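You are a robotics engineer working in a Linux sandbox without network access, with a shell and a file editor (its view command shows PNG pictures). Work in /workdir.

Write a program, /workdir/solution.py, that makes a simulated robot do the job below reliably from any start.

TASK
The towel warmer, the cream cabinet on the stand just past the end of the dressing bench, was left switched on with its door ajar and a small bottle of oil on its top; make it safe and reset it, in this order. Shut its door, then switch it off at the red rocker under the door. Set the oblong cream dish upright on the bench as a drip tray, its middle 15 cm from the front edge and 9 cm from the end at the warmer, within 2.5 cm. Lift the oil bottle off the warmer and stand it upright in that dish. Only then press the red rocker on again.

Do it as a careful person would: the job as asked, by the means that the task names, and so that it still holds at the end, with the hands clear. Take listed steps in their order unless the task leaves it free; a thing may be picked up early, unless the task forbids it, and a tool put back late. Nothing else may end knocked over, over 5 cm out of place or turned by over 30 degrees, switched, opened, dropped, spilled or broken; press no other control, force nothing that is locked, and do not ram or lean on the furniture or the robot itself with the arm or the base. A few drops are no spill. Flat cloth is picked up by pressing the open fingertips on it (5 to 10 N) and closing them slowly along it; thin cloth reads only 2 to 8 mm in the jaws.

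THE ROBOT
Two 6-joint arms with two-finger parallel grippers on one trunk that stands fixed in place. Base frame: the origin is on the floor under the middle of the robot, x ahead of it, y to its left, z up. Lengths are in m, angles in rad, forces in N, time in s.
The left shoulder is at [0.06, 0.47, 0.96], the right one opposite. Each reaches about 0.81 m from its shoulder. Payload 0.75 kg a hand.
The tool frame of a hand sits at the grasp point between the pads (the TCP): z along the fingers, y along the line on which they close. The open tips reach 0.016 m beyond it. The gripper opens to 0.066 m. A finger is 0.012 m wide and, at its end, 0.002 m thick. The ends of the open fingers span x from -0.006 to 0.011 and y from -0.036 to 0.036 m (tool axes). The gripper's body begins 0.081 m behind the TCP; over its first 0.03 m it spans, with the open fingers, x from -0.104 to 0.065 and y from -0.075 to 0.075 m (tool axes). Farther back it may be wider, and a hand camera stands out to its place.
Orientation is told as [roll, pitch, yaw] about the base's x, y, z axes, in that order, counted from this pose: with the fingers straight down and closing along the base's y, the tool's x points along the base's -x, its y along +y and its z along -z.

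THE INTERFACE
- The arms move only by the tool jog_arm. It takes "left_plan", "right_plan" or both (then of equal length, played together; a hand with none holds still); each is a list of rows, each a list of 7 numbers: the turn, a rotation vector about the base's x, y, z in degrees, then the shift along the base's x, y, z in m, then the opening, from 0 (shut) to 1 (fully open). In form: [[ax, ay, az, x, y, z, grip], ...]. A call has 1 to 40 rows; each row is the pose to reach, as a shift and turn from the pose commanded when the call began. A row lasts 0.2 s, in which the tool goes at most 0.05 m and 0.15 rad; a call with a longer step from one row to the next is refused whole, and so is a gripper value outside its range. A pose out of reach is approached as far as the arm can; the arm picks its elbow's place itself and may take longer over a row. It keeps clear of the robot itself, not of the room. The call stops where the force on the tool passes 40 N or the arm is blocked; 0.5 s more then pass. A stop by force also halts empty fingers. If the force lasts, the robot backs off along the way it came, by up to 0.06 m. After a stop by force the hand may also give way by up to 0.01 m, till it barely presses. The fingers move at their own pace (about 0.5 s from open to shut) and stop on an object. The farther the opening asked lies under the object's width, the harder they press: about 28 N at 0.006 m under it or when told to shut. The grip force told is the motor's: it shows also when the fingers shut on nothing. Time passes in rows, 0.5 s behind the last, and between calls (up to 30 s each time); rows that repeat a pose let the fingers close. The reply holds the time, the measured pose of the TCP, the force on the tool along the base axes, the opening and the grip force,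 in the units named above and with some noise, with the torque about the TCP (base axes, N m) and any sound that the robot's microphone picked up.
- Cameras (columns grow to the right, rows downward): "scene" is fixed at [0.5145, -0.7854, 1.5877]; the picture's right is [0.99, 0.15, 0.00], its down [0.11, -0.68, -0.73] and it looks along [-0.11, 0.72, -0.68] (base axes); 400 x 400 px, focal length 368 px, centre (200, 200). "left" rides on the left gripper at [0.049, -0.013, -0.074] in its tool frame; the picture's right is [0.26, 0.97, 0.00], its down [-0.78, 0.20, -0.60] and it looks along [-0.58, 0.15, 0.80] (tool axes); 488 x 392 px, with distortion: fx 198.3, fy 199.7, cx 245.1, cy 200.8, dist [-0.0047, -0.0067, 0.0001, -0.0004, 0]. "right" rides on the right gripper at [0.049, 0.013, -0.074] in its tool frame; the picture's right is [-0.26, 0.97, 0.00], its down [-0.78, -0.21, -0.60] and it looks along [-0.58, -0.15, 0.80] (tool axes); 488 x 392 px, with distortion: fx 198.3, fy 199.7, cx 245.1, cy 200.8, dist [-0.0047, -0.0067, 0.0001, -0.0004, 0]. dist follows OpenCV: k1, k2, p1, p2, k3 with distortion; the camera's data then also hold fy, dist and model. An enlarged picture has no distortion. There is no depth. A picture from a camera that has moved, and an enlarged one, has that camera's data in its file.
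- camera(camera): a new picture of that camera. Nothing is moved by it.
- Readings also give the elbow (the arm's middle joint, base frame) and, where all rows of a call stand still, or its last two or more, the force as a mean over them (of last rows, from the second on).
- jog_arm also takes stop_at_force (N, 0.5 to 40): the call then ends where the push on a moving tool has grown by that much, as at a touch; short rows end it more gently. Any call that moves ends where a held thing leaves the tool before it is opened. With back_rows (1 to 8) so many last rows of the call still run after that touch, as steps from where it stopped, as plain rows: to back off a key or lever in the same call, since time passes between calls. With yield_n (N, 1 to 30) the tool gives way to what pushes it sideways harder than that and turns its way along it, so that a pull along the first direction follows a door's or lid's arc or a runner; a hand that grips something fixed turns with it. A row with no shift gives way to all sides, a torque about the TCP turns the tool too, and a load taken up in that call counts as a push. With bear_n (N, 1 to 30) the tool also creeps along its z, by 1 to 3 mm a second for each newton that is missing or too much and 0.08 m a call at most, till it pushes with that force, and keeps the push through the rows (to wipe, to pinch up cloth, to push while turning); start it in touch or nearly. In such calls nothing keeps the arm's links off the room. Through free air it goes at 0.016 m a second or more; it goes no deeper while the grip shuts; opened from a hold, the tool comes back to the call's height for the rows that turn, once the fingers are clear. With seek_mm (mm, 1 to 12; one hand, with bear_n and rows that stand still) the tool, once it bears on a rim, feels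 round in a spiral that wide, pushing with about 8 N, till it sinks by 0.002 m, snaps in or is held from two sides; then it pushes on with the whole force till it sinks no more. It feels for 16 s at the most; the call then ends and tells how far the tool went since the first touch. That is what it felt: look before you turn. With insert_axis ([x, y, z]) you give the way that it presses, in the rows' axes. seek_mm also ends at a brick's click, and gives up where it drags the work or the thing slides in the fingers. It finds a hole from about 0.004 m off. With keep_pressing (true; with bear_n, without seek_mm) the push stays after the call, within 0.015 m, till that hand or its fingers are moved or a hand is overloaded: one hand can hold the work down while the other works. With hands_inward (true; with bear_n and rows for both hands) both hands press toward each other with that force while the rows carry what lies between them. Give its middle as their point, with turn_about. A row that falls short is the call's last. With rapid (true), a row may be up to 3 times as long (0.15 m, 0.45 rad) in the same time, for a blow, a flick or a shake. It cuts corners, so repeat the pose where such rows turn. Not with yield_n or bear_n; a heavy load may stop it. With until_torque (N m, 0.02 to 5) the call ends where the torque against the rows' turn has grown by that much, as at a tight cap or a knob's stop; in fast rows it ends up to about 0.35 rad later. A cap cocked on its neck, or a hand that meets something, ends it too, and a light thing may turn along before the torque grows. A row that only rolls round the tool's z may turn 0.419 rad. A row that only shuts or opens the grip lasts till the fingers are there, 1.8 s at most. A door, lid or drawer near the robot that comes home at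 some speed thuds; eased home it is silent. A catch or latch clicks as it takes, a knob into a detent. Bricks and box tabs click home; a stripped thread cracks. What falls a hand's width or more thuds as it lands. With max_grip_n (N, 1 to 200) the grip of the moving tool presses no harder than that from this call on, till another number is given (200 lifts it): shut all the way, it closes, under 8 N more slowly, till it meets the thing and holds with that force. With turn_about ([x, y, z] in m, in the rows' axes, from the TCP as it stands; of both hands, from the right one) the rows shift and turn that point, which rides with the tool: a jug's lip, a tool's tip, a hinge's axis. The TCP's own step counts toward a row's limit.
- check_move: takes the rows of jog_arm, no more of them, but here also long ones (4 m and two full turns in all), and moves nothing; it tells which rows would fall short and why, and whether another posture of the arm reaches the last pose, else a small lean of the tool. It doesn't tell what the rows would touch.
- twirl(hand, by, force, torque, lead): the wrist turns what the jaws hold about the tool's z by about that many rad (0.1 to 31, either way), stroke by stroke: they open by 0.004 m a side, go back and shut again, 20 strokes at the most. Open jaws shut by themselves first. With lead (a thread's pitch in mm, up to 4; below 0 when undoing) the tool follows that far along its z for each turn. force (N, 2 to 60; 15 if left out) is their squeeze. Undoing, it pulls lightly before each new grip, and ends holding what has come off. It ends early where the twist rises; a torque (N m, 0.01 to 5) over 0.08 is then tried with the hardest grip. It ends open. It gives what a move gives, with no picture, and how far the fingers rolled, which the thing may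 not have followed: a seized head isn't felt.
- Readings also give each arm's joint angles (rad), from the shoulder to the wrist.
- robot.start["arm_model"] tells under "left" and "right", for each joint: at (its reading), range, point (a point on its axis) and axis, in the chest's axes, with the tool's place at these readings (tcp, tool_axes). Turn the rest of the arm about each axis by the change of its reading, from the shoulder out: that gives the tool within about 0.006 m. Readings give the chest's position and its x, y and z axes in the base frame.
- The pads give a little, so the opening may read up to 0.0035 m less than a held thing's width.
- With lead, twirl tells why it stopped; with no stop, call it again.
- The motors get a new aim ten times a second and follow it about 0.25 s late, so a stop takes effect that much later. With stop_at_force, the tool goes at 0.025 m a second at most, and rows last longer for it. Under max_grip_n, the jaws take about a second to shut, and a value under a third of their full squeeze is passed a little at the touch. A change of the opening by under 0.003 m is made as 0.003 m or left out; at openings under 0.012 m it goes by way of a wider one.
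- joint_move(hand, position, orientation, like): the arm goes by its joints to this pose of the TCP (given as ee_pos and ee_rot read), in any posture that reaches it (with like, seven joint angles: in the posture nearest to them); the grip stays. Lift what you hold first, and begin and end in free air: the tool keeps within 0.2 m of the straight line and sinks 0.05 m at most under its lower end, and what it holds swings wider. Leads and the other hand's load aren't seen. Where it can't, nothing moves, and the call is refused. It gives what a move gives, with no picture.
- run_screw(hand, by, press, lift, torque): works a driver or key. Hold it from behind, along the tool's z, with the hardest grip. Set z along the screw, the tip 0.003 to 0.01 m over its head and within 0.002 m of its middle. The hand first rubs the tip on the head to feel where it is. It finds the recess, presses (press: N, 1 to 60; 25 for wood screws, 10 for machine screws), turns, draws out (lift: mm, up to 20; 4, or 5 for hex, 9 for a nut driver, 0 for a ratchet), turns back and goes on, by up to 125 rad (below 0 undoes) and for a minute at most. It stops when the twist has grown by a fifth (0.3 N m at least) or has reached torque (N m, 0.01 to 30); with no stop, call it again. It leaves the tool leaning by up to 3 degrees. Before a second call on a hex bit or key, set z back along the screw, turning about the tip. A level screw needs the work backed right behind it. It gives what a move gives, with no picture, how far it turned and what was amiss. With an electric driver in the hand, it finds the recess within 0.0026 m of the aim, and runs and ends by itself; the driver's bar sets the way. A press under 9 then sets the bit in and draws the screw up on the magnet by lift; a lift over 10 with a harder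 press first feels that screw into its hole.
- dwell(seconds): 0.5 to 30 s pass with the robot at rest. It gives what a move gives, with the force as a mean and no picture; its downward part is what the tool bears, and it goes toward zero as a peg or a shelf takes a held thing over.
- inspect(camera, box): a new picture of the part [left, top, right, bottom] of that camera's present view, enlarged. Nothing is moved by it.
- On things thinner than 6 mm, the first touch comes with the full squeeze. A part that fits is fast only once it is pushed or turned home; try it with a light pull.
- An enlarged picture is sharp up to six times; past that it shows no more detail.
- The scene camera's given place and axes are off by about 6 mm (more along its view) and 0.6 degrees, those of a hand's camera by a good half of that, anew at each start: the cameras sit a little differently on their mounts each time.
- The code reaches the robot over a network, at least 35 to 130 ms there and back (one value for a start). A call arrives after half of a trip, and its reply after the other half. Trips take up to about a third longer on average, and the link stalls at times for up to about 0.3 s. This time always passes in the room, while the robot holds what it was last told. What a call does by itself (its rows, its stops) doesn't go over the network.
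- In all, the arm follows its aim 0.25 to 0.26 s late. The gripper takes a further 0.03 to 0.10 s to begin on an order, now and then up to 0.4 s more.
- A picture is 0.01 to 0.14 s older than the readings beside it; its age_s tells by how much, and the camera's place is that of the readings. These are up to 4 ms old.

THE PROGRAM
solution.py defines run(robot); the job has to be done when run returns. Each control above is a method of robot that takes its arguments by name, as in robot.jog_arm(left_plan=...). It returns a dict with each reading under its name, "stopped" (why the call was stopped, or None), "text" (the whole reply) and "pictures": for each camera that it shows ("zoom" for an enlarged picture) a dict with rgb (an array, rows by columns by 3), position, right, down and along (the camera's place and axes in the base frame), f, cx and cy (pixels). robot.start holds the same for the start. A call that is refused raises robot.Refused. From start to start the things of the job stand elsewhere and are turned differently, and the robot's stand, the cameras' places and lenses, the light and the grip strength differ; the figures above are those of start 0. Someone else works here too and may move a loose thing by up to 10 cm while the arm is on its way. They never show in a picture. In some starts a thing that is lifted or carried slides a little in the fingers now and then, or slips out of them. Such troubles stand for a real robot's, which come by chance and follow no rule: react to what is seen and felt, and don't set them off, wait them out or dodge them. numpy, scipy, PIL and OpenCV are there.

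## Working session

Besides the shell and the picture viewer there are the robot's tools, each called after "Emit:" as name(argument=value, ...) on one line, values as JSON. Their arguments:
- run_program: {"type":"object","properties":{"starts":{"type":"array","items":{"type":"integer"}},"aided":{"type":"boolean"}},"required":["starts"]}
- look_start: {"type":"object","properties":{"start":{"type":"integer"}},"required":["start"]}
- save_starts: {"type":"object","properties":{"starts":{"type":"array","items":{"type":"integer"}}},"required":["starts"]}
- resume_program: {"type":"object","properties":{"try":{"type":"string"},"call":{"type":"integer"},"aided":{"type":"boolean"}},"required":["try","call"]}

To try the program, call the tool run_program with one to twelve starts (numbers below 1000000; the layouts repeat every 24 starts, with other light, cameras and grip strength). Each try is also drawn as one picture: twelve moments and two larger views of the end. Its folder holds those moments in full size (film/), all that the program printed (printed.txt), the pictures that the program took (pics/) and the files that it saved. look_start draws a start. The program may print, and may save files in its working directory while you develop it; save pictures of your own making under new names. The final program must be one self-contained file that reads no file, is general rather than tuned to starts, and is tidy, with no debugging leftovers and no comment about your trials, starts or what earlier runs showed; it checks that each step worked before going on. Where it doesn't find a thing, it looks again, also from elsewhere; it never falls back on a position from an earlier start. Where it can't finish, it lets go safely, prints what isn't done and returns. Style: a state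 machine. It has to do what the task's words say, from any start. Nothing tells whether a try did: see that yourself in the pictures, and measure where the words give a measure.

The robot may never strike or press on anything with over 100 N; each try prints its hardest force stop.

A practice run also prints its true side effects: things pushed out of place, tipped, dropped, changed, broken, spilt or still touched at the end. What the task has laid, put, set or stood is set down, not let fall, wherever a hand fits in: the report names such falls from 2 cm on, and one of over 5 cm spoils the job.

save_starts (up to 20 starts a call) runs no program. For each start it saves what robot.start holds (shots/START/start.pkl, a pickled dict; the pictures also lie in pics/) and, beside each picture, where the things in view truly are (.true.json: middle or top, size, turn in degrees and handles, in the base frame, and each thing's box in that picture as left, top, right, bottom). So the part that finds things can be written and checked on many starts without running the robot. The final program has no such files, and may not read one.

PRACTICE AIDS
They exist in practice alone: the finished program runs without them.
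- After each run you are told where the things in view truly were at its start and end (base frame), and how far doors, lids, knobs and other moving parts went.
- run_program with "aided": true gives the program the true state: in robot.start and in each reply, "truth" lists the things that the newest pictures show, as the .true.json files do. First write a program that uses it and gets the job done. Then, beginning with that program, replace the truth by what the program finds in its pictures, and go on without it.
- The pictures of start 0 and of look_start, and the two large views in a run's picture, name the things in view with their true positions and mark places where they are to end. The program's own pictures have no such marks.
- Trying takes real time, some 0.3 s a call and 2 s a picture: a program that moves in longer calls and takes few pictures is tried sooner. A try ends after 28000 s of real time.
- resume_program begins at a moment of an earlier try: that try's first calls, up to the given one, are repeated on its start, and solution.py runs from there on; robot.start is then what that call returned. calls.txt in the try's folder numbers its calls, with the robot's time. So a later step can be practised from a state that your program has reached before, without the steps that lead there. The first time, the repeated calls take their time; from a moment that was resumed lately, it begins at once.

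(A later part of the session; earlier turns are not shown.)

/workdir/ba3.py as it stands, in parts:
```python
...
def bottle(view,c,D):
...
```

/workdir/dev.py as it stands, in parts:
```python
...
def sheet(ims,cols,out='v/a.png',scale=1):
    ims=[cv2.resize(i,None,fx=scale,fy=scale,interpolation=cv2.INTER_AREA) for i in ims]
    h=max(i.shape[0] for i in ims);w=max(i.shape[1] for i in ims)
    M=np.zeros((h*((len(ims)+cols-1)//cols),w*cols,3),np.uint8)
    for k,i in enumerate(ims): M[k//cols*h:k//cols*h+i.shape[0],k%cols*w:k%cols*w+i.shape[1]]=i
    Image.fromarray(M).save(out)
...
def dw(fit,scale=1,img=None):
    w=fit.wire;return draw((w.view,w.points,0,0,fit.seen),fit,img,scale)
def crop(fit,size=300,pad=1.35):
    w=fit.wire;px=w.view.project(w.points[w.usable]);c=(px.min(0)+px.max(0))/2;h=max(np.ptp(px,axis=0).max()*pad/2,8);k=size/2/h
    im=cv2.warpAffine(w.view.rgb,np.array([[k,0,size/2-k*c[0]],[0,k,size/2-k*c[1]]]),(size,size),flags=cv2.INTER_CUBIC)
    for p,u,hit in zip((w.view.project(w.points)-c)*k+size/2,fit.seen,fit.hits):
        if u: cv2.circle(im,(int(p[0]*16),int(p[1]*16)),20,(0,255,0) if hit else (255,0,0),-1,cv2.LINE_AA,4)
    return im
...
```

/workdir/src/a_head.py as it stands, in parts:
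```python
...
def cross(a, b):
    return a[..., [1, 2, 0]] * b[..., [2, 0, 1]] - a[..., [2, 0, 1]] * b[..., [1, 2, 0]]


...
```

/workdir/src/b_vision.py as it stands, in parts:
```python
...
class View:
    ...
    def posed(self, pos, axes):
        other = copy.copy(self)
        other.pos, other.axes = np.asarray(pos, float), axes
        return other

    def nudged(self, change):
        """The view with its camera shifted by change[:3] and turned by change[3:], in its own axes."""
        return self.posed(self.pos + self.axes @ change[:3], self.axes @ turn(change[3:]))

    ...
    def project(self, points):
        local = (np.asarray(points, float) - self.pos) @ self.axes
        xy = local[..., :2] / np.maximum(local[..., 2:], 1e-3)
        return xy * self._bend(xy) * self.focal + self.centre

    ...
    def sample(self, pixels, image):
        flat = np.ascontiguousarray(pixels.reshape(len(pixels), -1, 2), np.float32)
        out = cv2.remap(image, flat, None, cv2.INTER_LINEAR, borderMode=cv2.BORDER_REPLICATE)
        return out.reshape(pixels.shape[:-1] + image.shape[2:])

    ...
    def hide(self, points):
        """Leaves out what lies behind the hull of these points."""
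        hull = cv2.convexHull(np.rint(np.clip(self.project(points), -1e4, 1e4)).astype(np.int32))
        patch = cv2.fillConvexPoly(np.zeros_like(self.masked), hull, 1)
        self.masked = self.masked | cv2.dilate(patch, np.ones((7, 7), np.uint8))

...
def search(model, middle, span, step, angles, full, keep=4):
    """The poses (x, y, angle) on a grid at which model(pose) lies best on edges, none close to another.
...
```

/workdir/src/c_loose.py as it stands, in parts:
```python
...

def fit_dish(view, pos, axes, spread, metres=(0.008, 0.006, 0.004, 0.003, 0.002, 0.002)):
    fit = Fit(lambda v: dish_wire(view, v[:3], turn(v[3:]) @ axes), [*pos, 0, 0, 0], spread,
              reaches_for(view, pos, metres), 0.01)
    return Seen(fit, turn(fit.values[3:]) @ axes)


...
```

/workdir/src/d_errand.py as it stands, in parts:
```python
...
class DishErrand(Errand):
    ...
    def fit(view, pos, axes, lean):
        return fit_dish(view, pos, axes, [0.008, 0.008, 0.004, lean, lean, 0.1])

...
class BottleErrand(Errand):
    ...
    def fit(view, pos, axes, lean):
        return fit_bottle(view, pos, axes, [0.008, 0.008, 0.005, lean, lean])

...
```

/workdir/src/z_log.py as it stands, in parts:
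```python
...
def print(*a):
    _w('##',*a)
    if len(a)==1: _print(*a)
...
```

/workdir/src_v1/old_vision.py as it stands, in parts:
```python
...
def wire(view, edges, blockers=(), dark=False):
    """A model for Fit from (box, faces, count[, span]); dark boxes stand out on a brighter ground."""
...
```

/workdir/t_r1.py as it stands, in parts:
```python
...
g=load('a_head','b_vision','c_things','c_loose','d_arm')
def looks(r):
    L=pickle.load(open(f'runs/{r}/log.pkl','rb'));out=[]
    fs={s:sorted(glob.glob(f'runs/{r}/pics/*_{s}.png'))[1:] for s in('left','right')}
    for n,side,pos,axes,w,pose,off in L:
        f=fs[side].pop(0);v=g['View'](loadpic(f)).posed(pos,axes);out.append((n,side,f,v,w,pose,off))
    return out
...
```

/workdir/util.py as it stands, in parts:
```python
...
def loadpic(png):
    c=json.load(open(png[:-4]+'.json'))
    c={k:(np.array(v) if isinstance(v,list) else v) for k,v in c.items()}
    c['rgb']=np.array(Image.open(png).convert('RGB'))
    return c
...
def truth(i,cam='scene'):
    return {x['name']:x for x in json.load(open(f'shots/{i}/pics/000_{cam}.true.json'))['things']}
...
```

```bash
cd /workdir && grep -E "##|=====|sight|hold" runs/015_start13/log.txt | cut -c1-200; grep -E "## (rocker|tip)|click" runs/015_start{2,9,6}/log.txt | grep -v _play| cut -c1-190
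```

```text
===== survey
===== shut_door
===== switch_off
## rocker [0.4735 0.1286 0.8368] True
## tip [ 0.0039 -0.0059  0.002 ]
## rocker [0.4716 0.1283 0.8373] False
===== take_stock
## stock [ 0.4581 -0.2826  0.8482] [-0.0406 -0.103  -0.0018] 0.6764705882352942 [0.5281 0.1877 1.1382] 0.9166666666666666 0.0030384871169912993
===== set_dish
[80] sight dish (array([ 0.45  , -0.2805,  0.8453]), np.float64(0.005), np.float64(0.85))
[91] hold dish d=[ 1.4 -1.9  1.1] turn=[ 0.5 -0.1 -0.2] up=[0.008 0.01  1.   ] foot=[ 0.4445 -0.284   0.8608]  0.76
[94] hold dish d=[ 0.1 -0.1 -0. ] turn=[0.3 0.2 0. ] up=[0.006 0.004 1.   ] foot=[ 0.4907 -0.1777  0.8657]  0.76
[96] hold dish d=[-0.5  0.1  0.5] turn=[-0.  -0.1  0. ] up=[-0.001  0.004  1.   ] foot=[ 0.4902 -0.1782  0.8565]  0.74
===== take_stock
## stock [ 0.502  -0.1812  0.8493] [ 0.0034 -0.0016 -0.0007] 0.7573529411764706 [0.5281 0.1877 1.1382] 0.8958333333333334 0.002765331449542249
===== fetch_bottle
[120] sight bottle (array([0.5327, 0.1886, 1.141 ]), np.float64(0.0), np.float64(0.98))
[130] hold bottle d=[-1.8  1.8  1.9] turn=[-0.  -0.9  0.1] up=[-0.009  0.009  1.   ] foot=[0.5333 0.1885 1.1603]  0.72
[132] hold bottle d=[ 1.8 -1.8 -2.1] turn=[-0.1  0.2  0.4] up=[0.026 0.016 1.   ] foot=[ 0.3618 -0.0083  1.1601]  0.85
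[135] hold bottle d=[ 0.3  0.3 -0.6] turn=[ 0.2  0.6 -0.8] up=[ 0.009 -0.007  1.   ] foot=[ 0.3724 -0.0457  0.9788]  0.81
[137] hold bottle d=[-0.3 -0.   1.1] turn=[ 0.  -0.2 -0.1] up=[-0.016 -0.006  1.   ] foot=[ 0.3749 -0.047   0.8505]  0.92
[140] hold bottle d=[ 1.2  0.2 -1.4] turn=[-0.1  1.   0.5] up=[-0.003 -0.017  1.   ] foot=[ 0.3979 -0.037   0.8128]  1.0
===== take_stock
## stock [ 0.502  -0.1812  0.8493] [ 0.0034 -0.0016 -0.0007] 0.7647058823529411 [ 0.3987 -0.036   0.7991] 0.9583333333333334 0.007017805118133399
===== stand_bottle
[163] sight bottle (array([ 0.3872, -0.0321,  0.7923]), np.float64(-0.0), np.float64(0.81))
[174] hold bottle d=[-1.4 -0.8  4.1] turn=[ 0.4 -2.1 -0.3] up=[-0.031 -0.02   0.999] foot=[ 0.3906 -0.0316  0.8086]  0.83
[177] hold bottle d=[-0.7  0.4 -0.9] turn=[-0.6 -2.   0.4] up=[-0.017 -0.034  0.999] foot=[ 0.4293 -0.1438  0.8918]  0.86
[179] hold bottle d=[0.4 0.3 0.6] turn=[ 0.1 -0.4 -0. ] up=[-0.002 -0.005  1.   ] foot=[ 0.4905 -0.1797  0.8906]  0.89
## dish [ 0.4915 -0.1782  0.8446] 0.7699115044247787 [ 0.0018  0.0012 -0.0023] 0.8823529411764706
[181] hold bottle d=[-0.3  0.4  0.1] turn=[ 0.1  0.5 -0. ] up=[0.007 0.005 1.   ] foot=[ 0.4914 -0.1768  0.8635]  0.78
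===== take_stock
[209] sight bottle None
[222] sight bottle None
[235] sight bottle None
## take stock: the bottle is not found standing
===== clear_hands
===== take_stock
[247] sight bottle (array([ 0.5001, -0.1841,  0.851 ]), np.float64(0.0), np.float64(0.77))
## stock [ 0.5018 -0.1815  0.8495] [ 0.0031 -0.0019 -0.0005] 0.8161764705882353 [ 0.5001 -0.1841  0.851 ] 0.7708333333333334 0.019449252392913324
===== switch_on
## rocker [0.4693 0.1262 0.8369] False
## tip [0.0062 0.006  0.0031]
## rocker [0.4719 0.1269 0.8366] True
===== clear_hands
## done
runs/015_start2/log.txt:[28] t=24.9 l feel p=[0.5372 0.3281 1.0773] err=[-52.5  10.5  -1.9] rot=0.6 w=0.0 F=[-14.1, 2.9, -5.6]  heard: click
runs/015_start2/log.txt:## rocker [0.5687 0.1269 0.8341] True
runs/015_start2/log.txt:[58] t=52.2 l feel p=[0.5582 0.1243 0.8416] err=[-7.7  0.8 -0.7] rot=0.8 w=0.0 F=[-15.5, 11.8, 7.2]  heard: click
runs/015_start2/log.txt:## tip [ 0.0043 -0.0049  0.0022]
runs/015_start2/log.txt:## rocker [0.5681 0.1264 0.834 ] False
runs/015_start2/log.txt:## rocker [0.5694 0.1285 0.8339] False
runs/015_start2/log.txt:[220] t=229.4 l feel p=[0.5599 0.1369 0.8417] err=[-6.8  0.2 -0.4] rot=0.1 w=0.0 F=[-20.7, 14.3, 11.1]  heard: click
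runs/015_start2/log.txt:## tip [0.0053 0.0059 0.0026]
runs/015_start2/log.txt:## rocker [0.5701 0.1288 0.834 ] True
runs/015_start9/log.txt:[29] t=28.4 l feel p=[0.5917 0.33   1.0722] err=[-47.4  10.3  -6.9] rot=0.6 w=0.0 F=[-13.7, 3.0, -5.1]  heard: click
runs/015_start9/log.txt:## rocker [0.6214 0.1363 0.8374] True
runs/015_start9/log.txt:[60] t=59.4 l feel p=[0.6109 0.1319 0.8428] err=[-7.7 -1.1 -2.8] rot=0.1 w=0.0 F=[-15.8, 9.3, 6.5]  heard: click
runs/015_start9/log.txt:## tip [ 0.0043 -0.0069  0.0001]
runs/015_start9/log.txt:## rocker [0.6213 0.1361 0.8375] False
runs/015_start9/log.txt:## rocker [0.6209 0.1351 0.8371] False
runs/015_start9/log.txt:[226] t=269.6 l feel p=[0.6103 0.1454 0.8453] err=[-7.8  2.1 -0. ] rot=0.5 w=0.0 F=[-13.2, 7.6, 5.1]  heard: click
runs/015_start9/log.txt:## tip [0.0042 0.008  0.0029]
runs/015_start9/log.txt:## rocker [0.6212 0.1355 0.8371] True
runs/015_start6/log.txt:[29] t=25.6 l feel p=[0.5894 0.384  1.0737] err=[-48.6  10.3  -5.4] rot=0.8 w=0.0 F=[-15.6, 3.4, -5.8]  heard: click
runs/015_start6/log.txt:## rocker [0.6182 0.1788 0.833 ] True
runs/015_start6/log.txt:[61] t=54.3 l feel p=[0.6078 0.1745 0.8402] err=[-7.6 -0.9 -1. ] rot=0.3 w=0.0 F=[-16.4, 10.3, 6.3]  heard: click
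runs/015_start6/log.txt:## tip [ 0.0045 -0.0067  0.002 ]
runs/015_start6/log.txt:## rocker [0.6177 0.1783 0.8333] False
runs/015_start6/log.txt:## rocker [0.6194 0.182  0.8333] False
runs/015_start6/log.txt:[224] t=238.4 l feel p=[0.6097 0.1908 0.8417] err=[-6.9  0.6  0.2] rot=0.4 w=0.0 F=[-23.7, 11.8, 7.7]  heard: click
runs/015_start6/log.txt:## tip [0.0051 0.0064 0.0031]
runs/015_start6/log.txt:## rocker [0.6205 0.1824 0.8334] True
```

View /workdir/runs/015_start13/film.png

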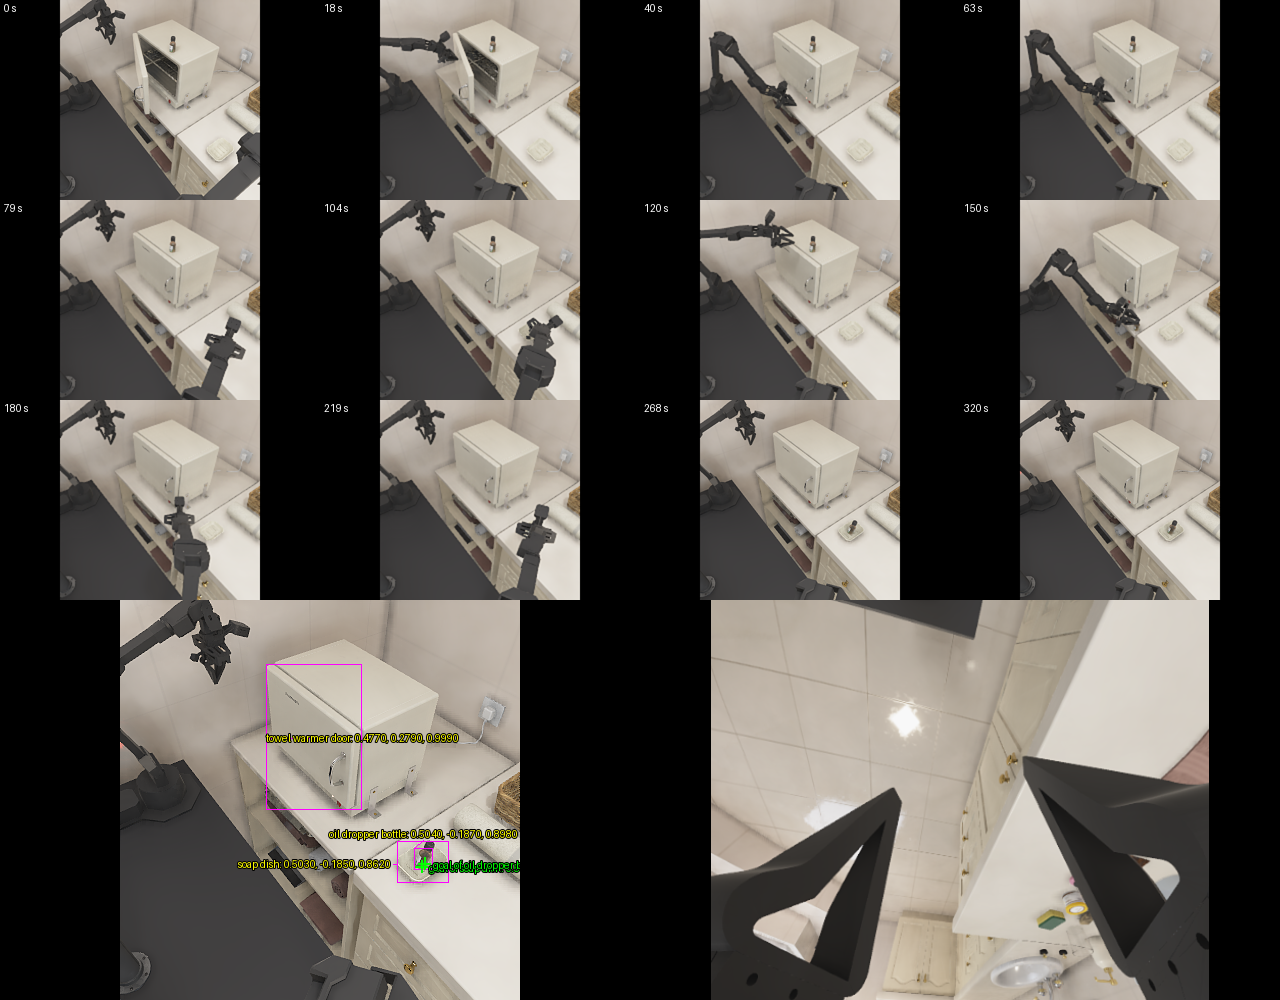

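```bash
cd /workdir && cat > t_q5.py <<'E'
from t_r1 import *
import sys
def scenes(r):
    """mosaics of a run"""
    out=[]
    for f in sorted(glob.glob(f'runs/{r}/pics/*_scene.png'))[1:]:
        n=int(f[-13:-10]);plain=loadpic(f);tiles=[]
        for k,(top,left) in enumerate(((0,0),(0,200),(200,0),(200,200))):
            z=loadpic(f[:-13]+f'{n+1+k:03d}_zoom.png');small=cv2.resize(z['rgb'],(200,200),interpolation=cv2.INTER_AREA)
            gain=np.median((plain['rgb'][top:top+200,left:left+200]+1.)/(small+1.),axis=(0,1));tiles.append({**z,'rgb':z['rgb']*gain})
        rgb=np.vstack([np.hstack([t['rgb'] for t in row]) for row in(tiles[:2],tiles[2:])])
        out.append((n,g['View']({**tiles[0],'rgb':np.clip(rgb,0,255).astype(np.uint8)})))
    room=g['Room'](out[0][1])
    return room,[(n,v.nudged(room.nudge)) for n,v in out]
def cands(view,foot,span):
    def upright(pose): return g['bottle_wire'](view,np.array([*pose[:2],foot[2]]),g['UP'])
    return sorted([g['fit_bottle'](view,np.array([*p[:2],foot[2]]),np.eye(3),[.015,.015,.006,.03,.03]) for p in g['search'](upright,foot[:2],span,.004,[0.],.25,8)],key=lambda s:-s.support)
def capinfo(view,b):
    cap,sh=(np.median(view.sample(view.project(b.pos+np.outer(l,b.axes[:,2])),view.tones),0) for l in(np.linspace(.071,.079,5),np.linspace(.049,.055,5)))
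    return round(float(np.percentile(view.tones[...,0],85)-cap[0]),2),round(float((cap-sh)@[0,.6,-.8]),3)
if __name__=='__main__':
    ims=[]
    for r in ['015_start13','015_start2','015_start9','015_start6','013_start7','013_start19']:
        room,S=scenes(r);foot=g['place'](room.corner,(.15,-.09,.858));v=S[-1][1]
        c=cands(v,foot,.04)[0];print(r,c.pos,c.support,capinfo(v,c));ims.append(crop(c.fit,300))
    for n,side,f,v,w,pose,off in looks('015_start13'):
        if n>195 and side=='right':
            p,A=pose;t=v.posed((v.pos-p)@A,A.T@v.axes);g['hide_fingers'](t,w);v.masked=t.masked
            c=cands(v,np.array([.502,-.181,.858]),.13)[0];print(n,c.pos,c.support,capinfo(v,c))
            if abs(c.pos[1]+.18)<.03: ims.append(crop(c.fit,300))
    sheet(ims,5)
E
python3 t_q5.py
```

```text
015_start13 [ 0.5038 -0.1851  0.8591] 0.7708333333333334 (0.83, 0.235)
015_start2 [ 0.6025 -0.1908  0.8566] 0.8541666666666666 (0.78, 0.121)
015_start9 [ 0.6107 -0.2147  0.8586] 0.4375 (-0.06, 0.06)
015_start6 [ 0.6546 -0.1309  0.8585] 0.6875 (0.8, 0.18)
013_start7 [ 0.5593 -0.0359  0.8577] 0.75 (0.88, 0.172)
013_start19 [ 0.5591 -0.1404  0.8585] 0.75 (0.74, 0.019)
203 [ 0.4838 -0.1886  0.8577] 0.5625 (1.09, 0.31)
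205 [ 0.4905 -0.1836  0.8557] 0.625 (1.08, 0.377)
207 [ 0.6078 -0.0373  0.8586] 0.6097560975609756 (0.61, -0.011)
209 [ 0.4877 -0.1842  0.8561] 0.6875 (1.03, 0.393)
216 [ 0.4767 -0.1818  0.8526] 0.7037037037037037 (0.96, 0.36)
218 [ 0.4964 -0.1876  0.8497] 0.8958333333333334 (0.99, 0.329)
220 [ 0.5008 -0.1927  0.8571] 0.8157894736842105 (0.96, 0.38)
222 [ 0.4865 -0.1944  0.8529] 0.7083333333333334 (1.02, 0.346)
247 [ 0.4999 -0.1842  0.8511] 0.7708333333333334 (1.06, 0.406)
```

View /workdir/v/a.png

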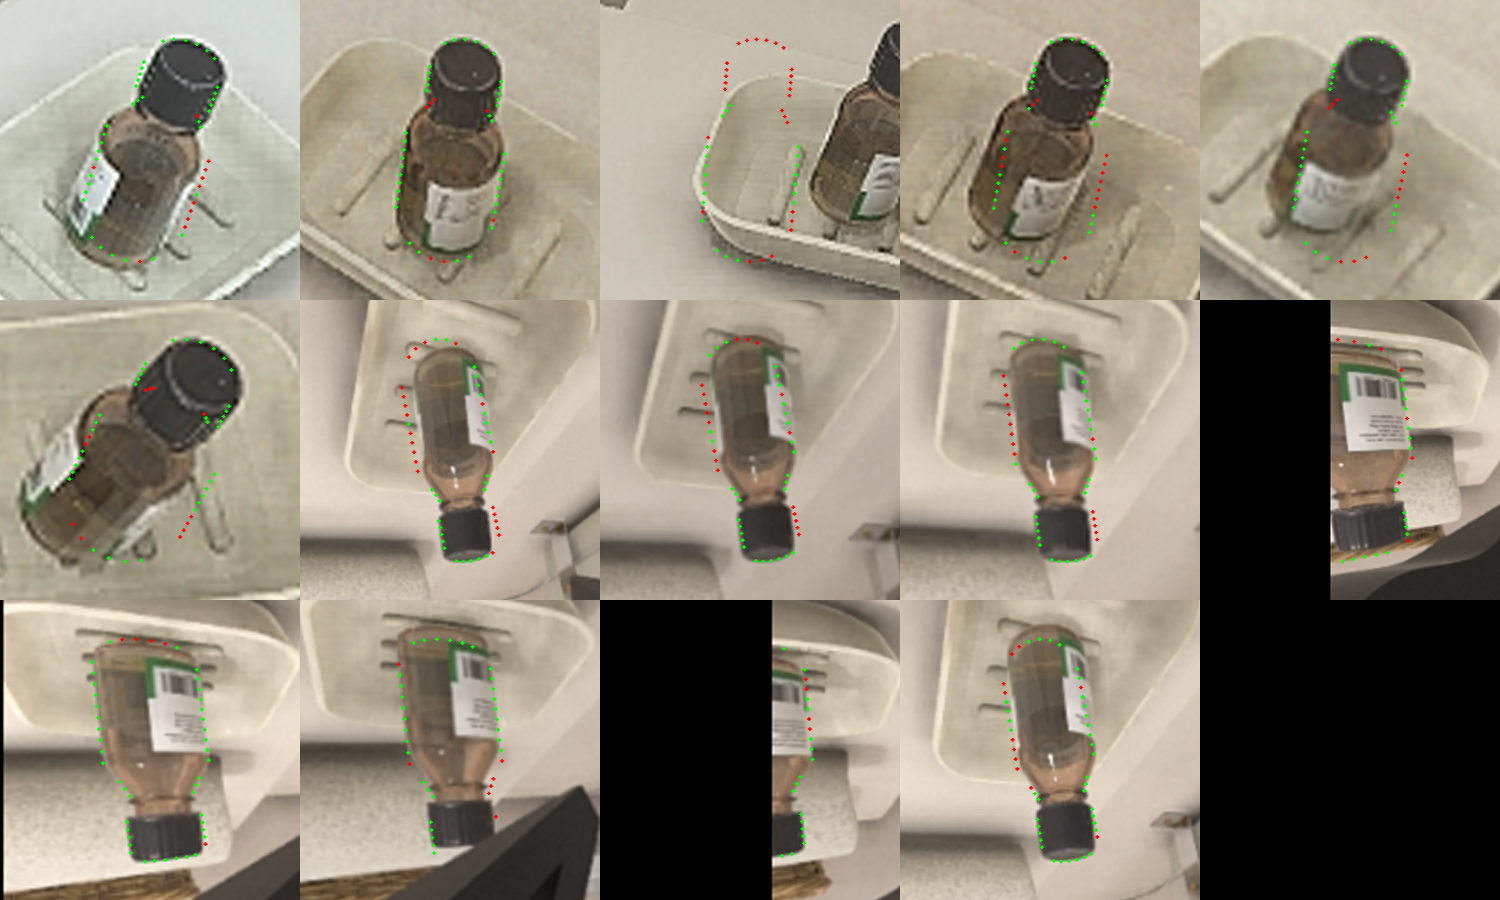

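```bash
cd /workdir && for r in 015_start13 015_start2 015_start9 015_start6 013_start7 013_start19; do echo == $r; sed -n '/===== stand_bottle/,/===== switch_on/p' runs/$r/log.txt | grep -E "truth|hold|feel|grip|_play" | cut -c1-150 | tail -24; done; python3 -c "
from util import *
print(truth(13)['oil dropper bottle'],truth(13)['soap dish'])"
```

```text
== 015_start13
[181] hold bottle d=[-0.3  0.4  0.1] turn=[ 0.1  0.5 -0. ] up=[0.007 0.005 1.   ] foot=[ 0.4914 -0.1768  0.8635]  0.78
      truth bottle [0.5, -0.186, 0.909] 5
[182] t=191.7 r _play p=[ 0.4948 -0.1757  0.9388] lag=[ 0.5 -0.7  0.1] w=0.0221 F=[2.7, -0.2, 5.7] 
      truth bottle [0.501, -0.186, 0.908] 5
[183] t=192.4 r _play p=[ 0.4949 -0.1759  0.9369] lag=[ 0.7 -0.7  0.2] w=0.0221 F=[2.6, -0.6, 5.1] 
      truth bottle [0.5, -0.187, 0.905] 5
[184] t=193.2 r _play p=[ 0.4947 -0.176   0.9346] lag=[ 0.5 -0.8  0. ] w=0.0221 F=[3.0, 1.7, 4.7] 
      truth bottle [0.5, -0.186, 0.904] 5
[185] t=193.9 r _play p=[ 0.4936 -0.1745  0.933 ] lag=[-0.6  0.8  0.3] w=0.0221 F=[2.8, 1.0, 5.4] 
      truth bottle [0.499, -0.186, 0.901] 5
[186] t=194.7 r _play p=[ 0.4932 -0.175   0.9302] lag=[-0.9  0.4 -0.4] w=0.0221 F=[2.5, 0.7, 5.7] 
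      truth bottle [0.5, -0.186, 0.9] 5
[187] t=195.4 r _play p=[ 0.4937 -0.1748  0.9297] lag=[-0.4  0.7  1. ] w=0.0221 F=[2.1, 1.4, 7.1] 
      truth bottle [0.5, -0.185, 0.899] 5
[188] t=196.2 r _play p=[ 0.4942 -0.1744  0.9297] lag=[0.1 1.2 3. ] w=0.0221 F=[3.7, 2.1, 8.5] 
      truth bottle [0.5, -0.185, 0.899] 6
[189] t=196.9 r _play p=[ 0.4949 -0.1746  0.9294] lag=[0.8 1.1 4.7] w=0.0221 F=[3.6, 4.6, 9.7] 
[189] t=196.9 r feel p=[ 0.4949 -0.1746  0.9294] err=[ 1.1  2.1 24.6] rot=0.5 w=0.0221 F=[3.6, 4.6, 9.7] 
      truth bottle [0.504, -0.187, 0.898] 10
[190] t=199.7 r grip p=[ 0.4934 -0.1775  0.9225]  w=0.0655 F=[-8.0, -4.7, 0.8] 
[199] t=211.0 r grip p=[ 0.169  -0.6839  1.1579]  w=0.0655 F=[2.6, -2.6, 3.1] 
[212] t=229.8 r grip p=[ 0.1731 -0.6861  1.1595]  w=0.0655 F=[1.5, 0.7, -2.7] 
[225] t=250.2 l grip p=[0.2999 0.4691 1.162 ]  w=0.066 F=[-0.7, 0.3, -0.1] 
[243] t=271.1 r grip p=[ 0.1669 -0.6876  1.1603]  w=0.0655 F=[1.6, -1.7, -0.3] 
== 015_start2
[176] hold bottle d=[-3.2  0.4  2. ] turn=[-0.6 -0.9  0.4] up=[-0.003 -0.017  1.   ] foot=[ 0.6121 -0.1866  0.8876]  0.73
      truth bottle [0.605, -0.185, 0.913] 2
[178] hold bottle d=[0.6 0.7 0.5] turn=[-0.7  0.4  0.5] up=[ 0.01  -0.017  1.   ] foot=[ 0.6111 -0.1877  0.8717]  0.82
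      truth bottle [0.606, -0.187, 0.91] 3
[179] t=188.3 r _play p=[ 0.6113 -0.1891  0.9448] lag=[ 1.  -0.9 -1.1] w=0.0214 F=[-20.9, -11.5, -2.2] 
      truth bottle [0.606, -0.187, 0.909] 3
[180] t=189.1 r _play p=[ 0.6104 -0.1893  0.9432] lag=[ 0.2 -1.1 -0.7] w=0.0214 F=[2.8, 2.8, 5.0] 
      truth bottle [0.606, -0.187, 0.906] 3
[181] t=189.8 r _play p=[ 0.6103 -0.1893  0.9407] lag=[ 0.2 -1.1 -1.2] w=0.0214 F=[3.7, 1.9, 6.2] 
      truth bottle [0.604, -0.188, 0.903] 3
[182] t=190.5 r _play p=[ 0.6094 -0.1898  0.9378] lag=[-0.5 -1.6 -2.1] w=0.0211 F=[4.9, 2.8, 5.3] 
      truth bottle [0.605, -0.188, 0.902] 3
[183] t=191.3 r _play p=[ 0.61   -0.1895  0.938 ] lag=[ 0.2 -1.3  0. ] w=0.0211 F=[4.5, 2.2, 6.8] 
      truth bottle [0.605, -0.188, 0.9] 3
[184] t=192.0 r _play p=[ 0.6102 -0.19    0.9341] lag=[ 0.5 -1.8 -1.9] w=0.0214 F=[5.7, 2.3, 7.3] 
      truth bottle [0.606, -0.188, 0.9] 3
[185] t=192.8 r _play p=[ 0.611  -0.1897  0.9341] lag=[ 1.5 -1.5  0. ] w=0.0211 F=[12.1, 4.7, 9.2] 
      truth bottle [0.606, -0.187, 0.9] 3
[186] t=193.5 r _play p=[ 0.6114 -0.1895  0.9341] lag=[ 2.  -1.3  2. ] w=0.0211 F=[16.7, 8.4, 12.0] 
      truth bottle [0.607, -0.187, 0.9] 3
[187] t=194.2 r _play p=[ 0.6122 -0.1891  0.9345] lag=[ 2.9 -0.9  4.4] w=0.0211 F=[14.4, 7.0, 12.3] 
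[187] t=194.2 r feel p=[ 0.6122 -0.1891  0.9345] err=[ 4.3 -0.8 26. ] rot=0.8 w=0.0211 F=[14.4, 7.0, 12.3] 
      truth bottle [0.605, -0.189, 0.899] 0
[188] t=197.0 r grip p=[ 0.6087 -0.1917  0.9279]  w=0.066 F=[-4.3, -2.6, 2.3] 
== 015_start9
      truth bottle [0.65, -0.183, 0.911] 3
      truth bottle [0.65, -0.183, 0.91] 3
[179] hold bottle d=[0.7 1.  1.3] turn=[-0.1  0.5  0.1] up=[ 0.008 -0.001  1.   ] foot=[ 0.6617 -0.1867  0.8716]  0.82
      truth bottle [0.65, -0.183, 0.909] 3
[180] t=208.7 r _play p=[ 0.6592 -0.1882  0.9467] lag=[-0.2  0.3  0.7] w=0.0216 F=[6.7, 4.4, 6.4] 
      truth bottle [0.65, -0.183, 0.908] 3
[181] t=209.6 r _play p=[ 0.6596 -0.188   0.9465] lag=[0.2 0.6 2.4] w=0.0216 F=[5.5, 3.2, 5.6] 
      truth bottle [0.65, -0.183, 0.906] 3
[182] t=210.5 r _play p=[ 0.6592 -0.1882  0.9438] lag=[-0.2  0.5  1.7] w=0.0216 F=[5.9, 4.1, 6.1] 
      truth bottle [0.65, -0.184, 0.902] 3
[183] t=211.3 r _play p=[ 0.6593 -0.1892  0.9404] lag=[-0.1 -0.5  0.3] w=0.0216 F=[7.8, 3.9, 5.7] 
      truth bottle [0.649, -0.185, 0.9] 3
[184] t=212.2 r _play p=[ 0.6586 -0.1895  0.9364] lag=[-0.8 -0.8 -1.8] w=0.0216 F=[2.7, 1.5, 4.3] 
      truth bottle [0.65, -0.184, 0.899] 3
[185] t=213.1 r _play p=[ 0.6592 -0.1893  0.9362] lag=[-0.2 -0.4 -0. ] w=0.0216 F=[7.5, 3.8, 6.5] 
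[186] t=213.9 r _play p=[ 0.66   -0.1889  0.9368] lag=[ 0.5 -0.   2.5] w=0.0216 F=[3.5, 2.5, 6.0] 
      truth bottle [0.651, -0.184, 0.899] 3
[187] t=214.7 r _play p=[ 0.6606 -0.1886  0.9358] lag=[1.2 0.4 3.5] w=0.0216 F=[11.4, 6.7, 9.8] 
      truth bottle [0.652, -0.184, 0.899] 4
[188] t=215.5 r _play p=[ 0.6613 -0.188   0.936 ] lag=[1.8 1.1 5.7] w=0.0216 F=[22.2, 10.6, 12.4] 
[188] t=215.5 r feel p=[ 0.6613 -0.188   0.936 ] err=[ 1.8  1.8 25.2] rot=0.7 w=0.0216 F=[22.2, 10.6, 12.4] 
      truth bottle [0.654, -0.185, 0.898] 13
[189] t=218.8 r grip p=[ 0.6614 -0.1883  0.936 ]  w=0.066 F=[0.8, 0.4, 0.4] 
[198] t=231.3 r grip p=[ 0.1686 -0.6825  1.1576]  w=0.066 F=[-0.5, 2.2, 0.6] 
== 015_start6
      truth bottle [0.65, -0.132, 0.914] 5
      truth bottle [0.65, -0.132, 0.913] 5
[182] hold bottle d=[0.5 1.1 1.2] turn=[-0.1  2.   0.1] up=[0.026 0.013 1.   ] foot=[ 0.651  -0.1328  0.8707]  0.81
      truth bottle [0.65, -0.131, 0.914] 5
[183] t=196.0 r _play p=[ 0.6526 -0.1317  0.9469] lag=[-0.2  0.7  1.3] w=0.0216 F=[-28.6, -16.0, -5.3] 
      truth bottle [0.649, -0.133, 0.909] 6
[184] t=196.8 r _play p=[ 0.6519 -0.1328  0.9415] lag=[-0.8 -0.3 -2.1] w=0.0216 F=[31.9, 18.1, 2.7] 
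      truth bottle [0.649, -0.133, 0.906] 6
[185] t=197.6 r _play p=[ 0.6517 -0.1329  0.9398] lag=[-0.9 -0.2 -2. ] w=0.0216 F=[32.5, 18.2, 2.4] 
      truth bottle [0.649, -0.133, 0.907] 6
[186] t=198.4 r _play p=[ 0.6518 -0.1328  0.9399] lag=[-0.7 -0.   0.1] w=0.0216 F=[25.0, 14.4, 1.3] 
      truth bottle [0.649, -0.133, 0.903] 6
[187] t=199.1 r _play p=[ 0.6515 -0.133   0.9362] lag=[-0.9 -0.1 -1.7] w=0.0216 F=[32.3, 19.0, 2.3] 
      truth bottle [0.649, -0.132, 0.901] 5
[188] t=199.9 r _play p=[ 0.651  -0.132   0.9338] lag=[-1.3  1.  -2.2] w=0.0216 F=[32.4, 17.8, 2.0] 
      truth bottle [0.649, -0.133, 0.899] 5
[189] t=200.6 r _play p=[ 0.6505 -0.1327  0.932 ] lag=[-1.7  0.6 -2.1] w=0.0216 F=[32.0, 17.4, 1.9] 
[190] t=201.4 r _play p=[ 0.6518 -0.1335  0.9329] lag=[-0.4 -0.2  0.7] w=0.0216 F=[29.5, 17.1, 1.0] 
[191] t=202.1 r _play p=[ 0.6513 -0.1338  0.9321] lag=[-0.7 -0.3  1.8] w=0.0216 F=[31.0, 18.0, 2.6] 
      truth bottle [0.649, -0.133, 0.9] 5
[192] t=202.9 r _play p=[ 0.6516 -0.1336  0.9337] lag=[-0.3  0.1  5.3] w=0.0216 F=[22.6, 12.4, 1.9] 
[192] t=202.9 r feel p=[ 0.6516 -0.1336  0.9337] err=[ 0.8  1.7 26.4] rot=1.1 w=0.0216 F=[22.6, 12.4, 1.9] 
      truth bottle [0.652, -0.135, 0.898] 8
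[193] t=205.6 r grip p=[ 0.6513 -0.1343  0.9298]  w=0.066 F=[13.0, 6.8, -2.1] 
== 013_start7
      truth bottle [0.463, -0.008, 0.927] 0
      truth bottle [0.462, -0.011, 0.924] 0
[191] hold bottle d=[1.  0.4 0.9] turn=[-0.5 -1.5  0.4] up=[-0.014 -0.026  1.   ] foot=[ 0.4734 -0.0073  0.8891]  0.81
      truth bottle [0.551, -0.039, 0.927] 1
      truth bottle [0.551, -0.04, 0.927] 1
[193] hold bottle d=[-1.  -0.8 -0.3] turn=[ 0.7  0.3 -0.6] up=[-0.002  0.014  1.   ] foot=[ 0.5621 -0.0373  0.8917]  0.85
      truth bottle [0.549, -0.039, 0.908] 1
[195] hold bottle d=[ 0.5  0.9 -0.1] turn=[ 0.1  0.1 -0.1] up=[0.    0.005 1.   ] foot=[ 0.5606 -0.0363  0.873 ]  0.86
      truth bottle [0.549, -0.039, 0.905] 1
[196] t=208.3 r _play p=[ 0.5578 -0.0379  0.9461] lag=[-0.7 -0.5 -1.4] w=0.021 F=[4.9, 3.4, 6.1] 
      truth bottle [0.549, -0.038, 0.904] 1
[197] t=209.1 r _play p=[ 0.5582 -0.0376  0.9441] lag=[-0.4 -0.2 -1.5] w=0.021 F=[3.7, 2.9, 5.7] 
      truth bottle [0.549, -0.038, 0.901] 1
[198] t=209.8 r _play p=[ 0.558  -0.0374  0.9424] lag=[-0.6  0.1 -1.2] w=0.021 F=[3.8, 3.7, 5.6] 
      truth bottle [0.549, -0.038, 0.9] 1
[199] t=210.6 r _play p=[ 0.558  -0.0375  0.9416] lag=[-0.7  0.1  0. ] w=0.021 F=[1.5, 0.9, 4.9] 
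      truth bottle [0.549, -0.038, 0.899] 1
[200] t=211.4 r _play p=[ 0.5582 -0.0373  0.9401] lag=[-0.6  0.3  0.4] w=0.021 F=[-0.7, 0.4, 6.9] 
[201] t=212.1 r _play p=[ 0.5588 -0.0368  0.9408] lag=[-0.1  0.8  3.1] w=0.021 F=[4.0, 3.4, 7.3] 
      truth bottle [0.55, -0.037, 0.899] 2
[202] t=212.9 r _play p=[ 0.5592 -0.0362  0.9407] lag=[0.2 1.5 4.9] w=0.021 F=[8.3, 4.8, 9.1] 
[202] t=212.9 r feel p=[ 0.5592 -0.0362  0.9407] err=[-0.7  1.8 26.5] rot=0.8 w=0.021 F=[8.3, 4.8, 9.1] 
      truth bottle [0.554, -0.037, 0.898] 9
[203] t=215.7 r grip p=[ 0.5577 -0.0377  0.9321]  w=0.066 F=[-11.2, -9.8, 0.1] 
== 013_start19
[172] hold bottle d=[-0.6 -0.3  0.1] turn=[-0.2 -0.1  0.1] up=[ 0.004 -0.002  1.   ] foot=[ 0.5485 -0.1306  0.89  ]  0.82
      truth bottle [0.55, -0.136, 0.911] 3
[174] hold bottle d=[-16.6   3.3   8.8] turn=[ -1.6 -16.5   0.8] up=[-0.217 -0.186  0.958] foot=[ 0.5624 -0.1197  0.8709]  0.77
      truth bottle [0.55, -0.137, 0.908] 4
[175] t=185.5 r _play p=[ 0.5509 -0.1317  0.9445] lag=[-0.  -0.1 -0.2] w=0.022 F=[-16.6, -13.1, -3.1] 
      truth bottle [0.549, -0.137, 0.906] 5
[176] t=186.4 r _play p=[ 0.5507 -0.1311  0.9422] lag=[-0.1  0.4 -0.5] w=0.022 F=[-16.5, -12.9, -3.6] 
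      truth bottle [0.549, -0.137, 0.905] 5
[177] t=187.1 r _play p=[ 0.5505 -0.1313  0.941 ] lag=[-0.1  0.3  0.2] w=0.022 F=[-17.4, -11.9, -3.3] 
      truth bottle [0.549, -0.138, 0.903] 6
[178] t=187.9 r _play p=[ 0.5505 -0.1317  0.9384] lag=[ 0.  -0.  -0.4] w=0.022 F=[-16.7, -12.8, -4.0] 
      truth bottle [0.549, -0.137, 0.901] 6
[179] t=188.6 r _play p=[ 0.5501 -0.1314  0.9362] lag=[-0.1  0.3 -0.7] w=0.022 F=[-17.5, -12.0, -3.6] 
      truth bottle [0.548, -0.138, 0.9] 7
[180] t=189.4 r _play p=[ 0.5499 -0.1315  0.9354] lag=[-0.2  0.1  0.5] w=0.022 F=[-17.7, -12.5, -2.8] 
[181] t=190.2 r _play p=[ 0.5495 -0.13    0.9348] lag=[-0.5  1.7  1.9] w=0.022 F=[-17.0, -11.6, -1.3] 
      truth bottle [0.548, -0.138, 0.9] 8
[182] t=190.9 r _play p=[ 0.5499 -0.1306  0.9351] lag=[0.1 1.1 4.1] w=0.022 F=[-16.5, -11.5, -0.1] 
      truth bottle [0.548, -0.137, 0.9] 8
[183] t=191.7 r _play p=[ 0.5506 -0.1296  0.9356] lag=[0.9 2.2 6.6] w=0.022 F=[-16.2, -11.0, 0.2] 
[183] t=191.7 r feel p=[ 0.5506 -0.1296  0.9356] err=[ 2.6  2.5 26.3] rot=7.1 w=0.022 F=[-16.2, -11.0, 0.2] 
      truth bottle [0.554, -0.141, 0.898] 13
[184] t=194.4 r grip p=[ 0.5505 -0.1297  0.9333]  w=0.0656 F=[-2.5, -2.4, 2.5] 
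[193] t=205.7 r grip p=[ 0.1688 -0.6832  1.1588]  w=0.0656 F=[0.8, 2.1, 1.7] 
{'name': 'oil dropper bottle', 'centre': [0.53, 0.19, 1.18], 'size': [0.032, 0.032, 0.08], 'yaw': 180.0, 'tilt': 0, 'foot_top_z': [1.14, 1.22], 'box': [219, 82, 232, 105]} {'name': 'soap dish', 'centre': [0.458, -0.288, 0.862], 'size': [0.125, 0.09, 0.024], 'yaw': 180.0, 'tilt': 0, 'foot_top_z': [0.85, 0.874], 'box': [293, 276, 348, 323]}
```

```bash
cd /workdir && cat > t_q6.py <<'E'
from t_r1 import *
import re
def masked(l):
    n,side,f,v,w,(p,A),off=l
    t=v.posed((v.pos-p)@A,A.T@v.axes);g['hide_fingers'](t,w);v.masked=t.masked;return v
if __name__=='__main__':
  ims=[]
  for r in ['015_start13','015_start2','015_start9','015_start6','013_start7','013_start19']:
    txt=open(f'runs/{r}/log.txt').read();txt=txt[txt.index('===== stand_bottle'):]
    dish=np.array(re.search(r'## dish \[(.*?)\]',txt).group(1).split(),float)
    H=re.findall(r'\[(\d+)\] hold bottle.*up=\[(.*?)\] foot=\[(.*?)\]',txt)
    n,up,foot=H[-1];n=int(n);foot=np.array(foot.split(),float);up=np.array(up.split(),float)
    l=[l for l in looks(r) if l[0]==n][0];v=masked(l)
    ax=g['turn'](np.cross([0,0,1],up))
    b=g['fit_bottle'](v,foot,ax,[.008,.008,.005,.1,.1]);v.hide(b.fit.wire.points)
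    d=g['fit_dish'](v,dish,np.eye(3),[.008,.008,.004,.01,.01,.1])
    print(r,'bottle',b.pos,b.axes[:,2],round(b.support,2),'dish',dish,d.pos,round(d.support,2),'cam',v.pos-b.pos)
    im=dw(d.fit,3,dw(b.fit,3));c=v.project(foot)*3
    x0=int(np.clip(c[0]-250,0,488*3-500));ims.append(im[:620,x0:x0+500])
  sheet(ims,3)
E
python3 t_q6.py
```

```text
015_start13 bottle [ 0.4914 -0.1768  0.8634] [0.0087 0.006  0.9999] 0.78 dish [ 0.4915 -0.1782  0.8446] [ 0.4929 -0.1777  0.8431] 0.88 cam [-0.0734 -0.0322  0.112 ]
015_start2 bottle [ 0.611  -0.1876  0.8716] [ 0.0178 -0.0152  0.9997] 0.82 dish [ 0.6092 -0.189   0.8494] [ 0.6089 -0.1888  0.8494] 0.87 cam [-0.0851 -0.0274  0.1086]
015_start9 bottle [ 0.6615 -0.1867  0.8715] [0.0181 0.001  0.9998] 0.85 dish [ 0.6624 -0.188   0.8515] [ 0.6609 -0.1883  0.8518] 0.92 cam [-0.083  -0.0248  0.1135]
015_start6 bottle [ 0.6509 -0.1329  0.8706] [0.0371 0.0174 0.9992] 0.83 dish [ 0.6508 -0.1349  0.8474] [ 0.651  -0.1345  0.8475] 0.78 cam [-0.0754 -0.0262  0.1079]
013_start7 bottle [ 0.5606 -0.0363  0.873 ] [0.0011 0.0079 1.    ] 0.83 dish [ 0.5621 -0.0365  0.8548] [ 0.5604 -0.0362  0.8559] 0.88 cam [-0.0826 -0.0461  0.1041]
013_start19 bottle [ 0.5607 -0.1213  0.873 ] [-0.2372 -0.2063  0.9493] 0.65 dish [ 0.5483 -0.1313  0.8488] [ 0.5486 -0.1306  0.8484] 0.82 cam [-0.0774 -0.0463  0.111 ]
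```

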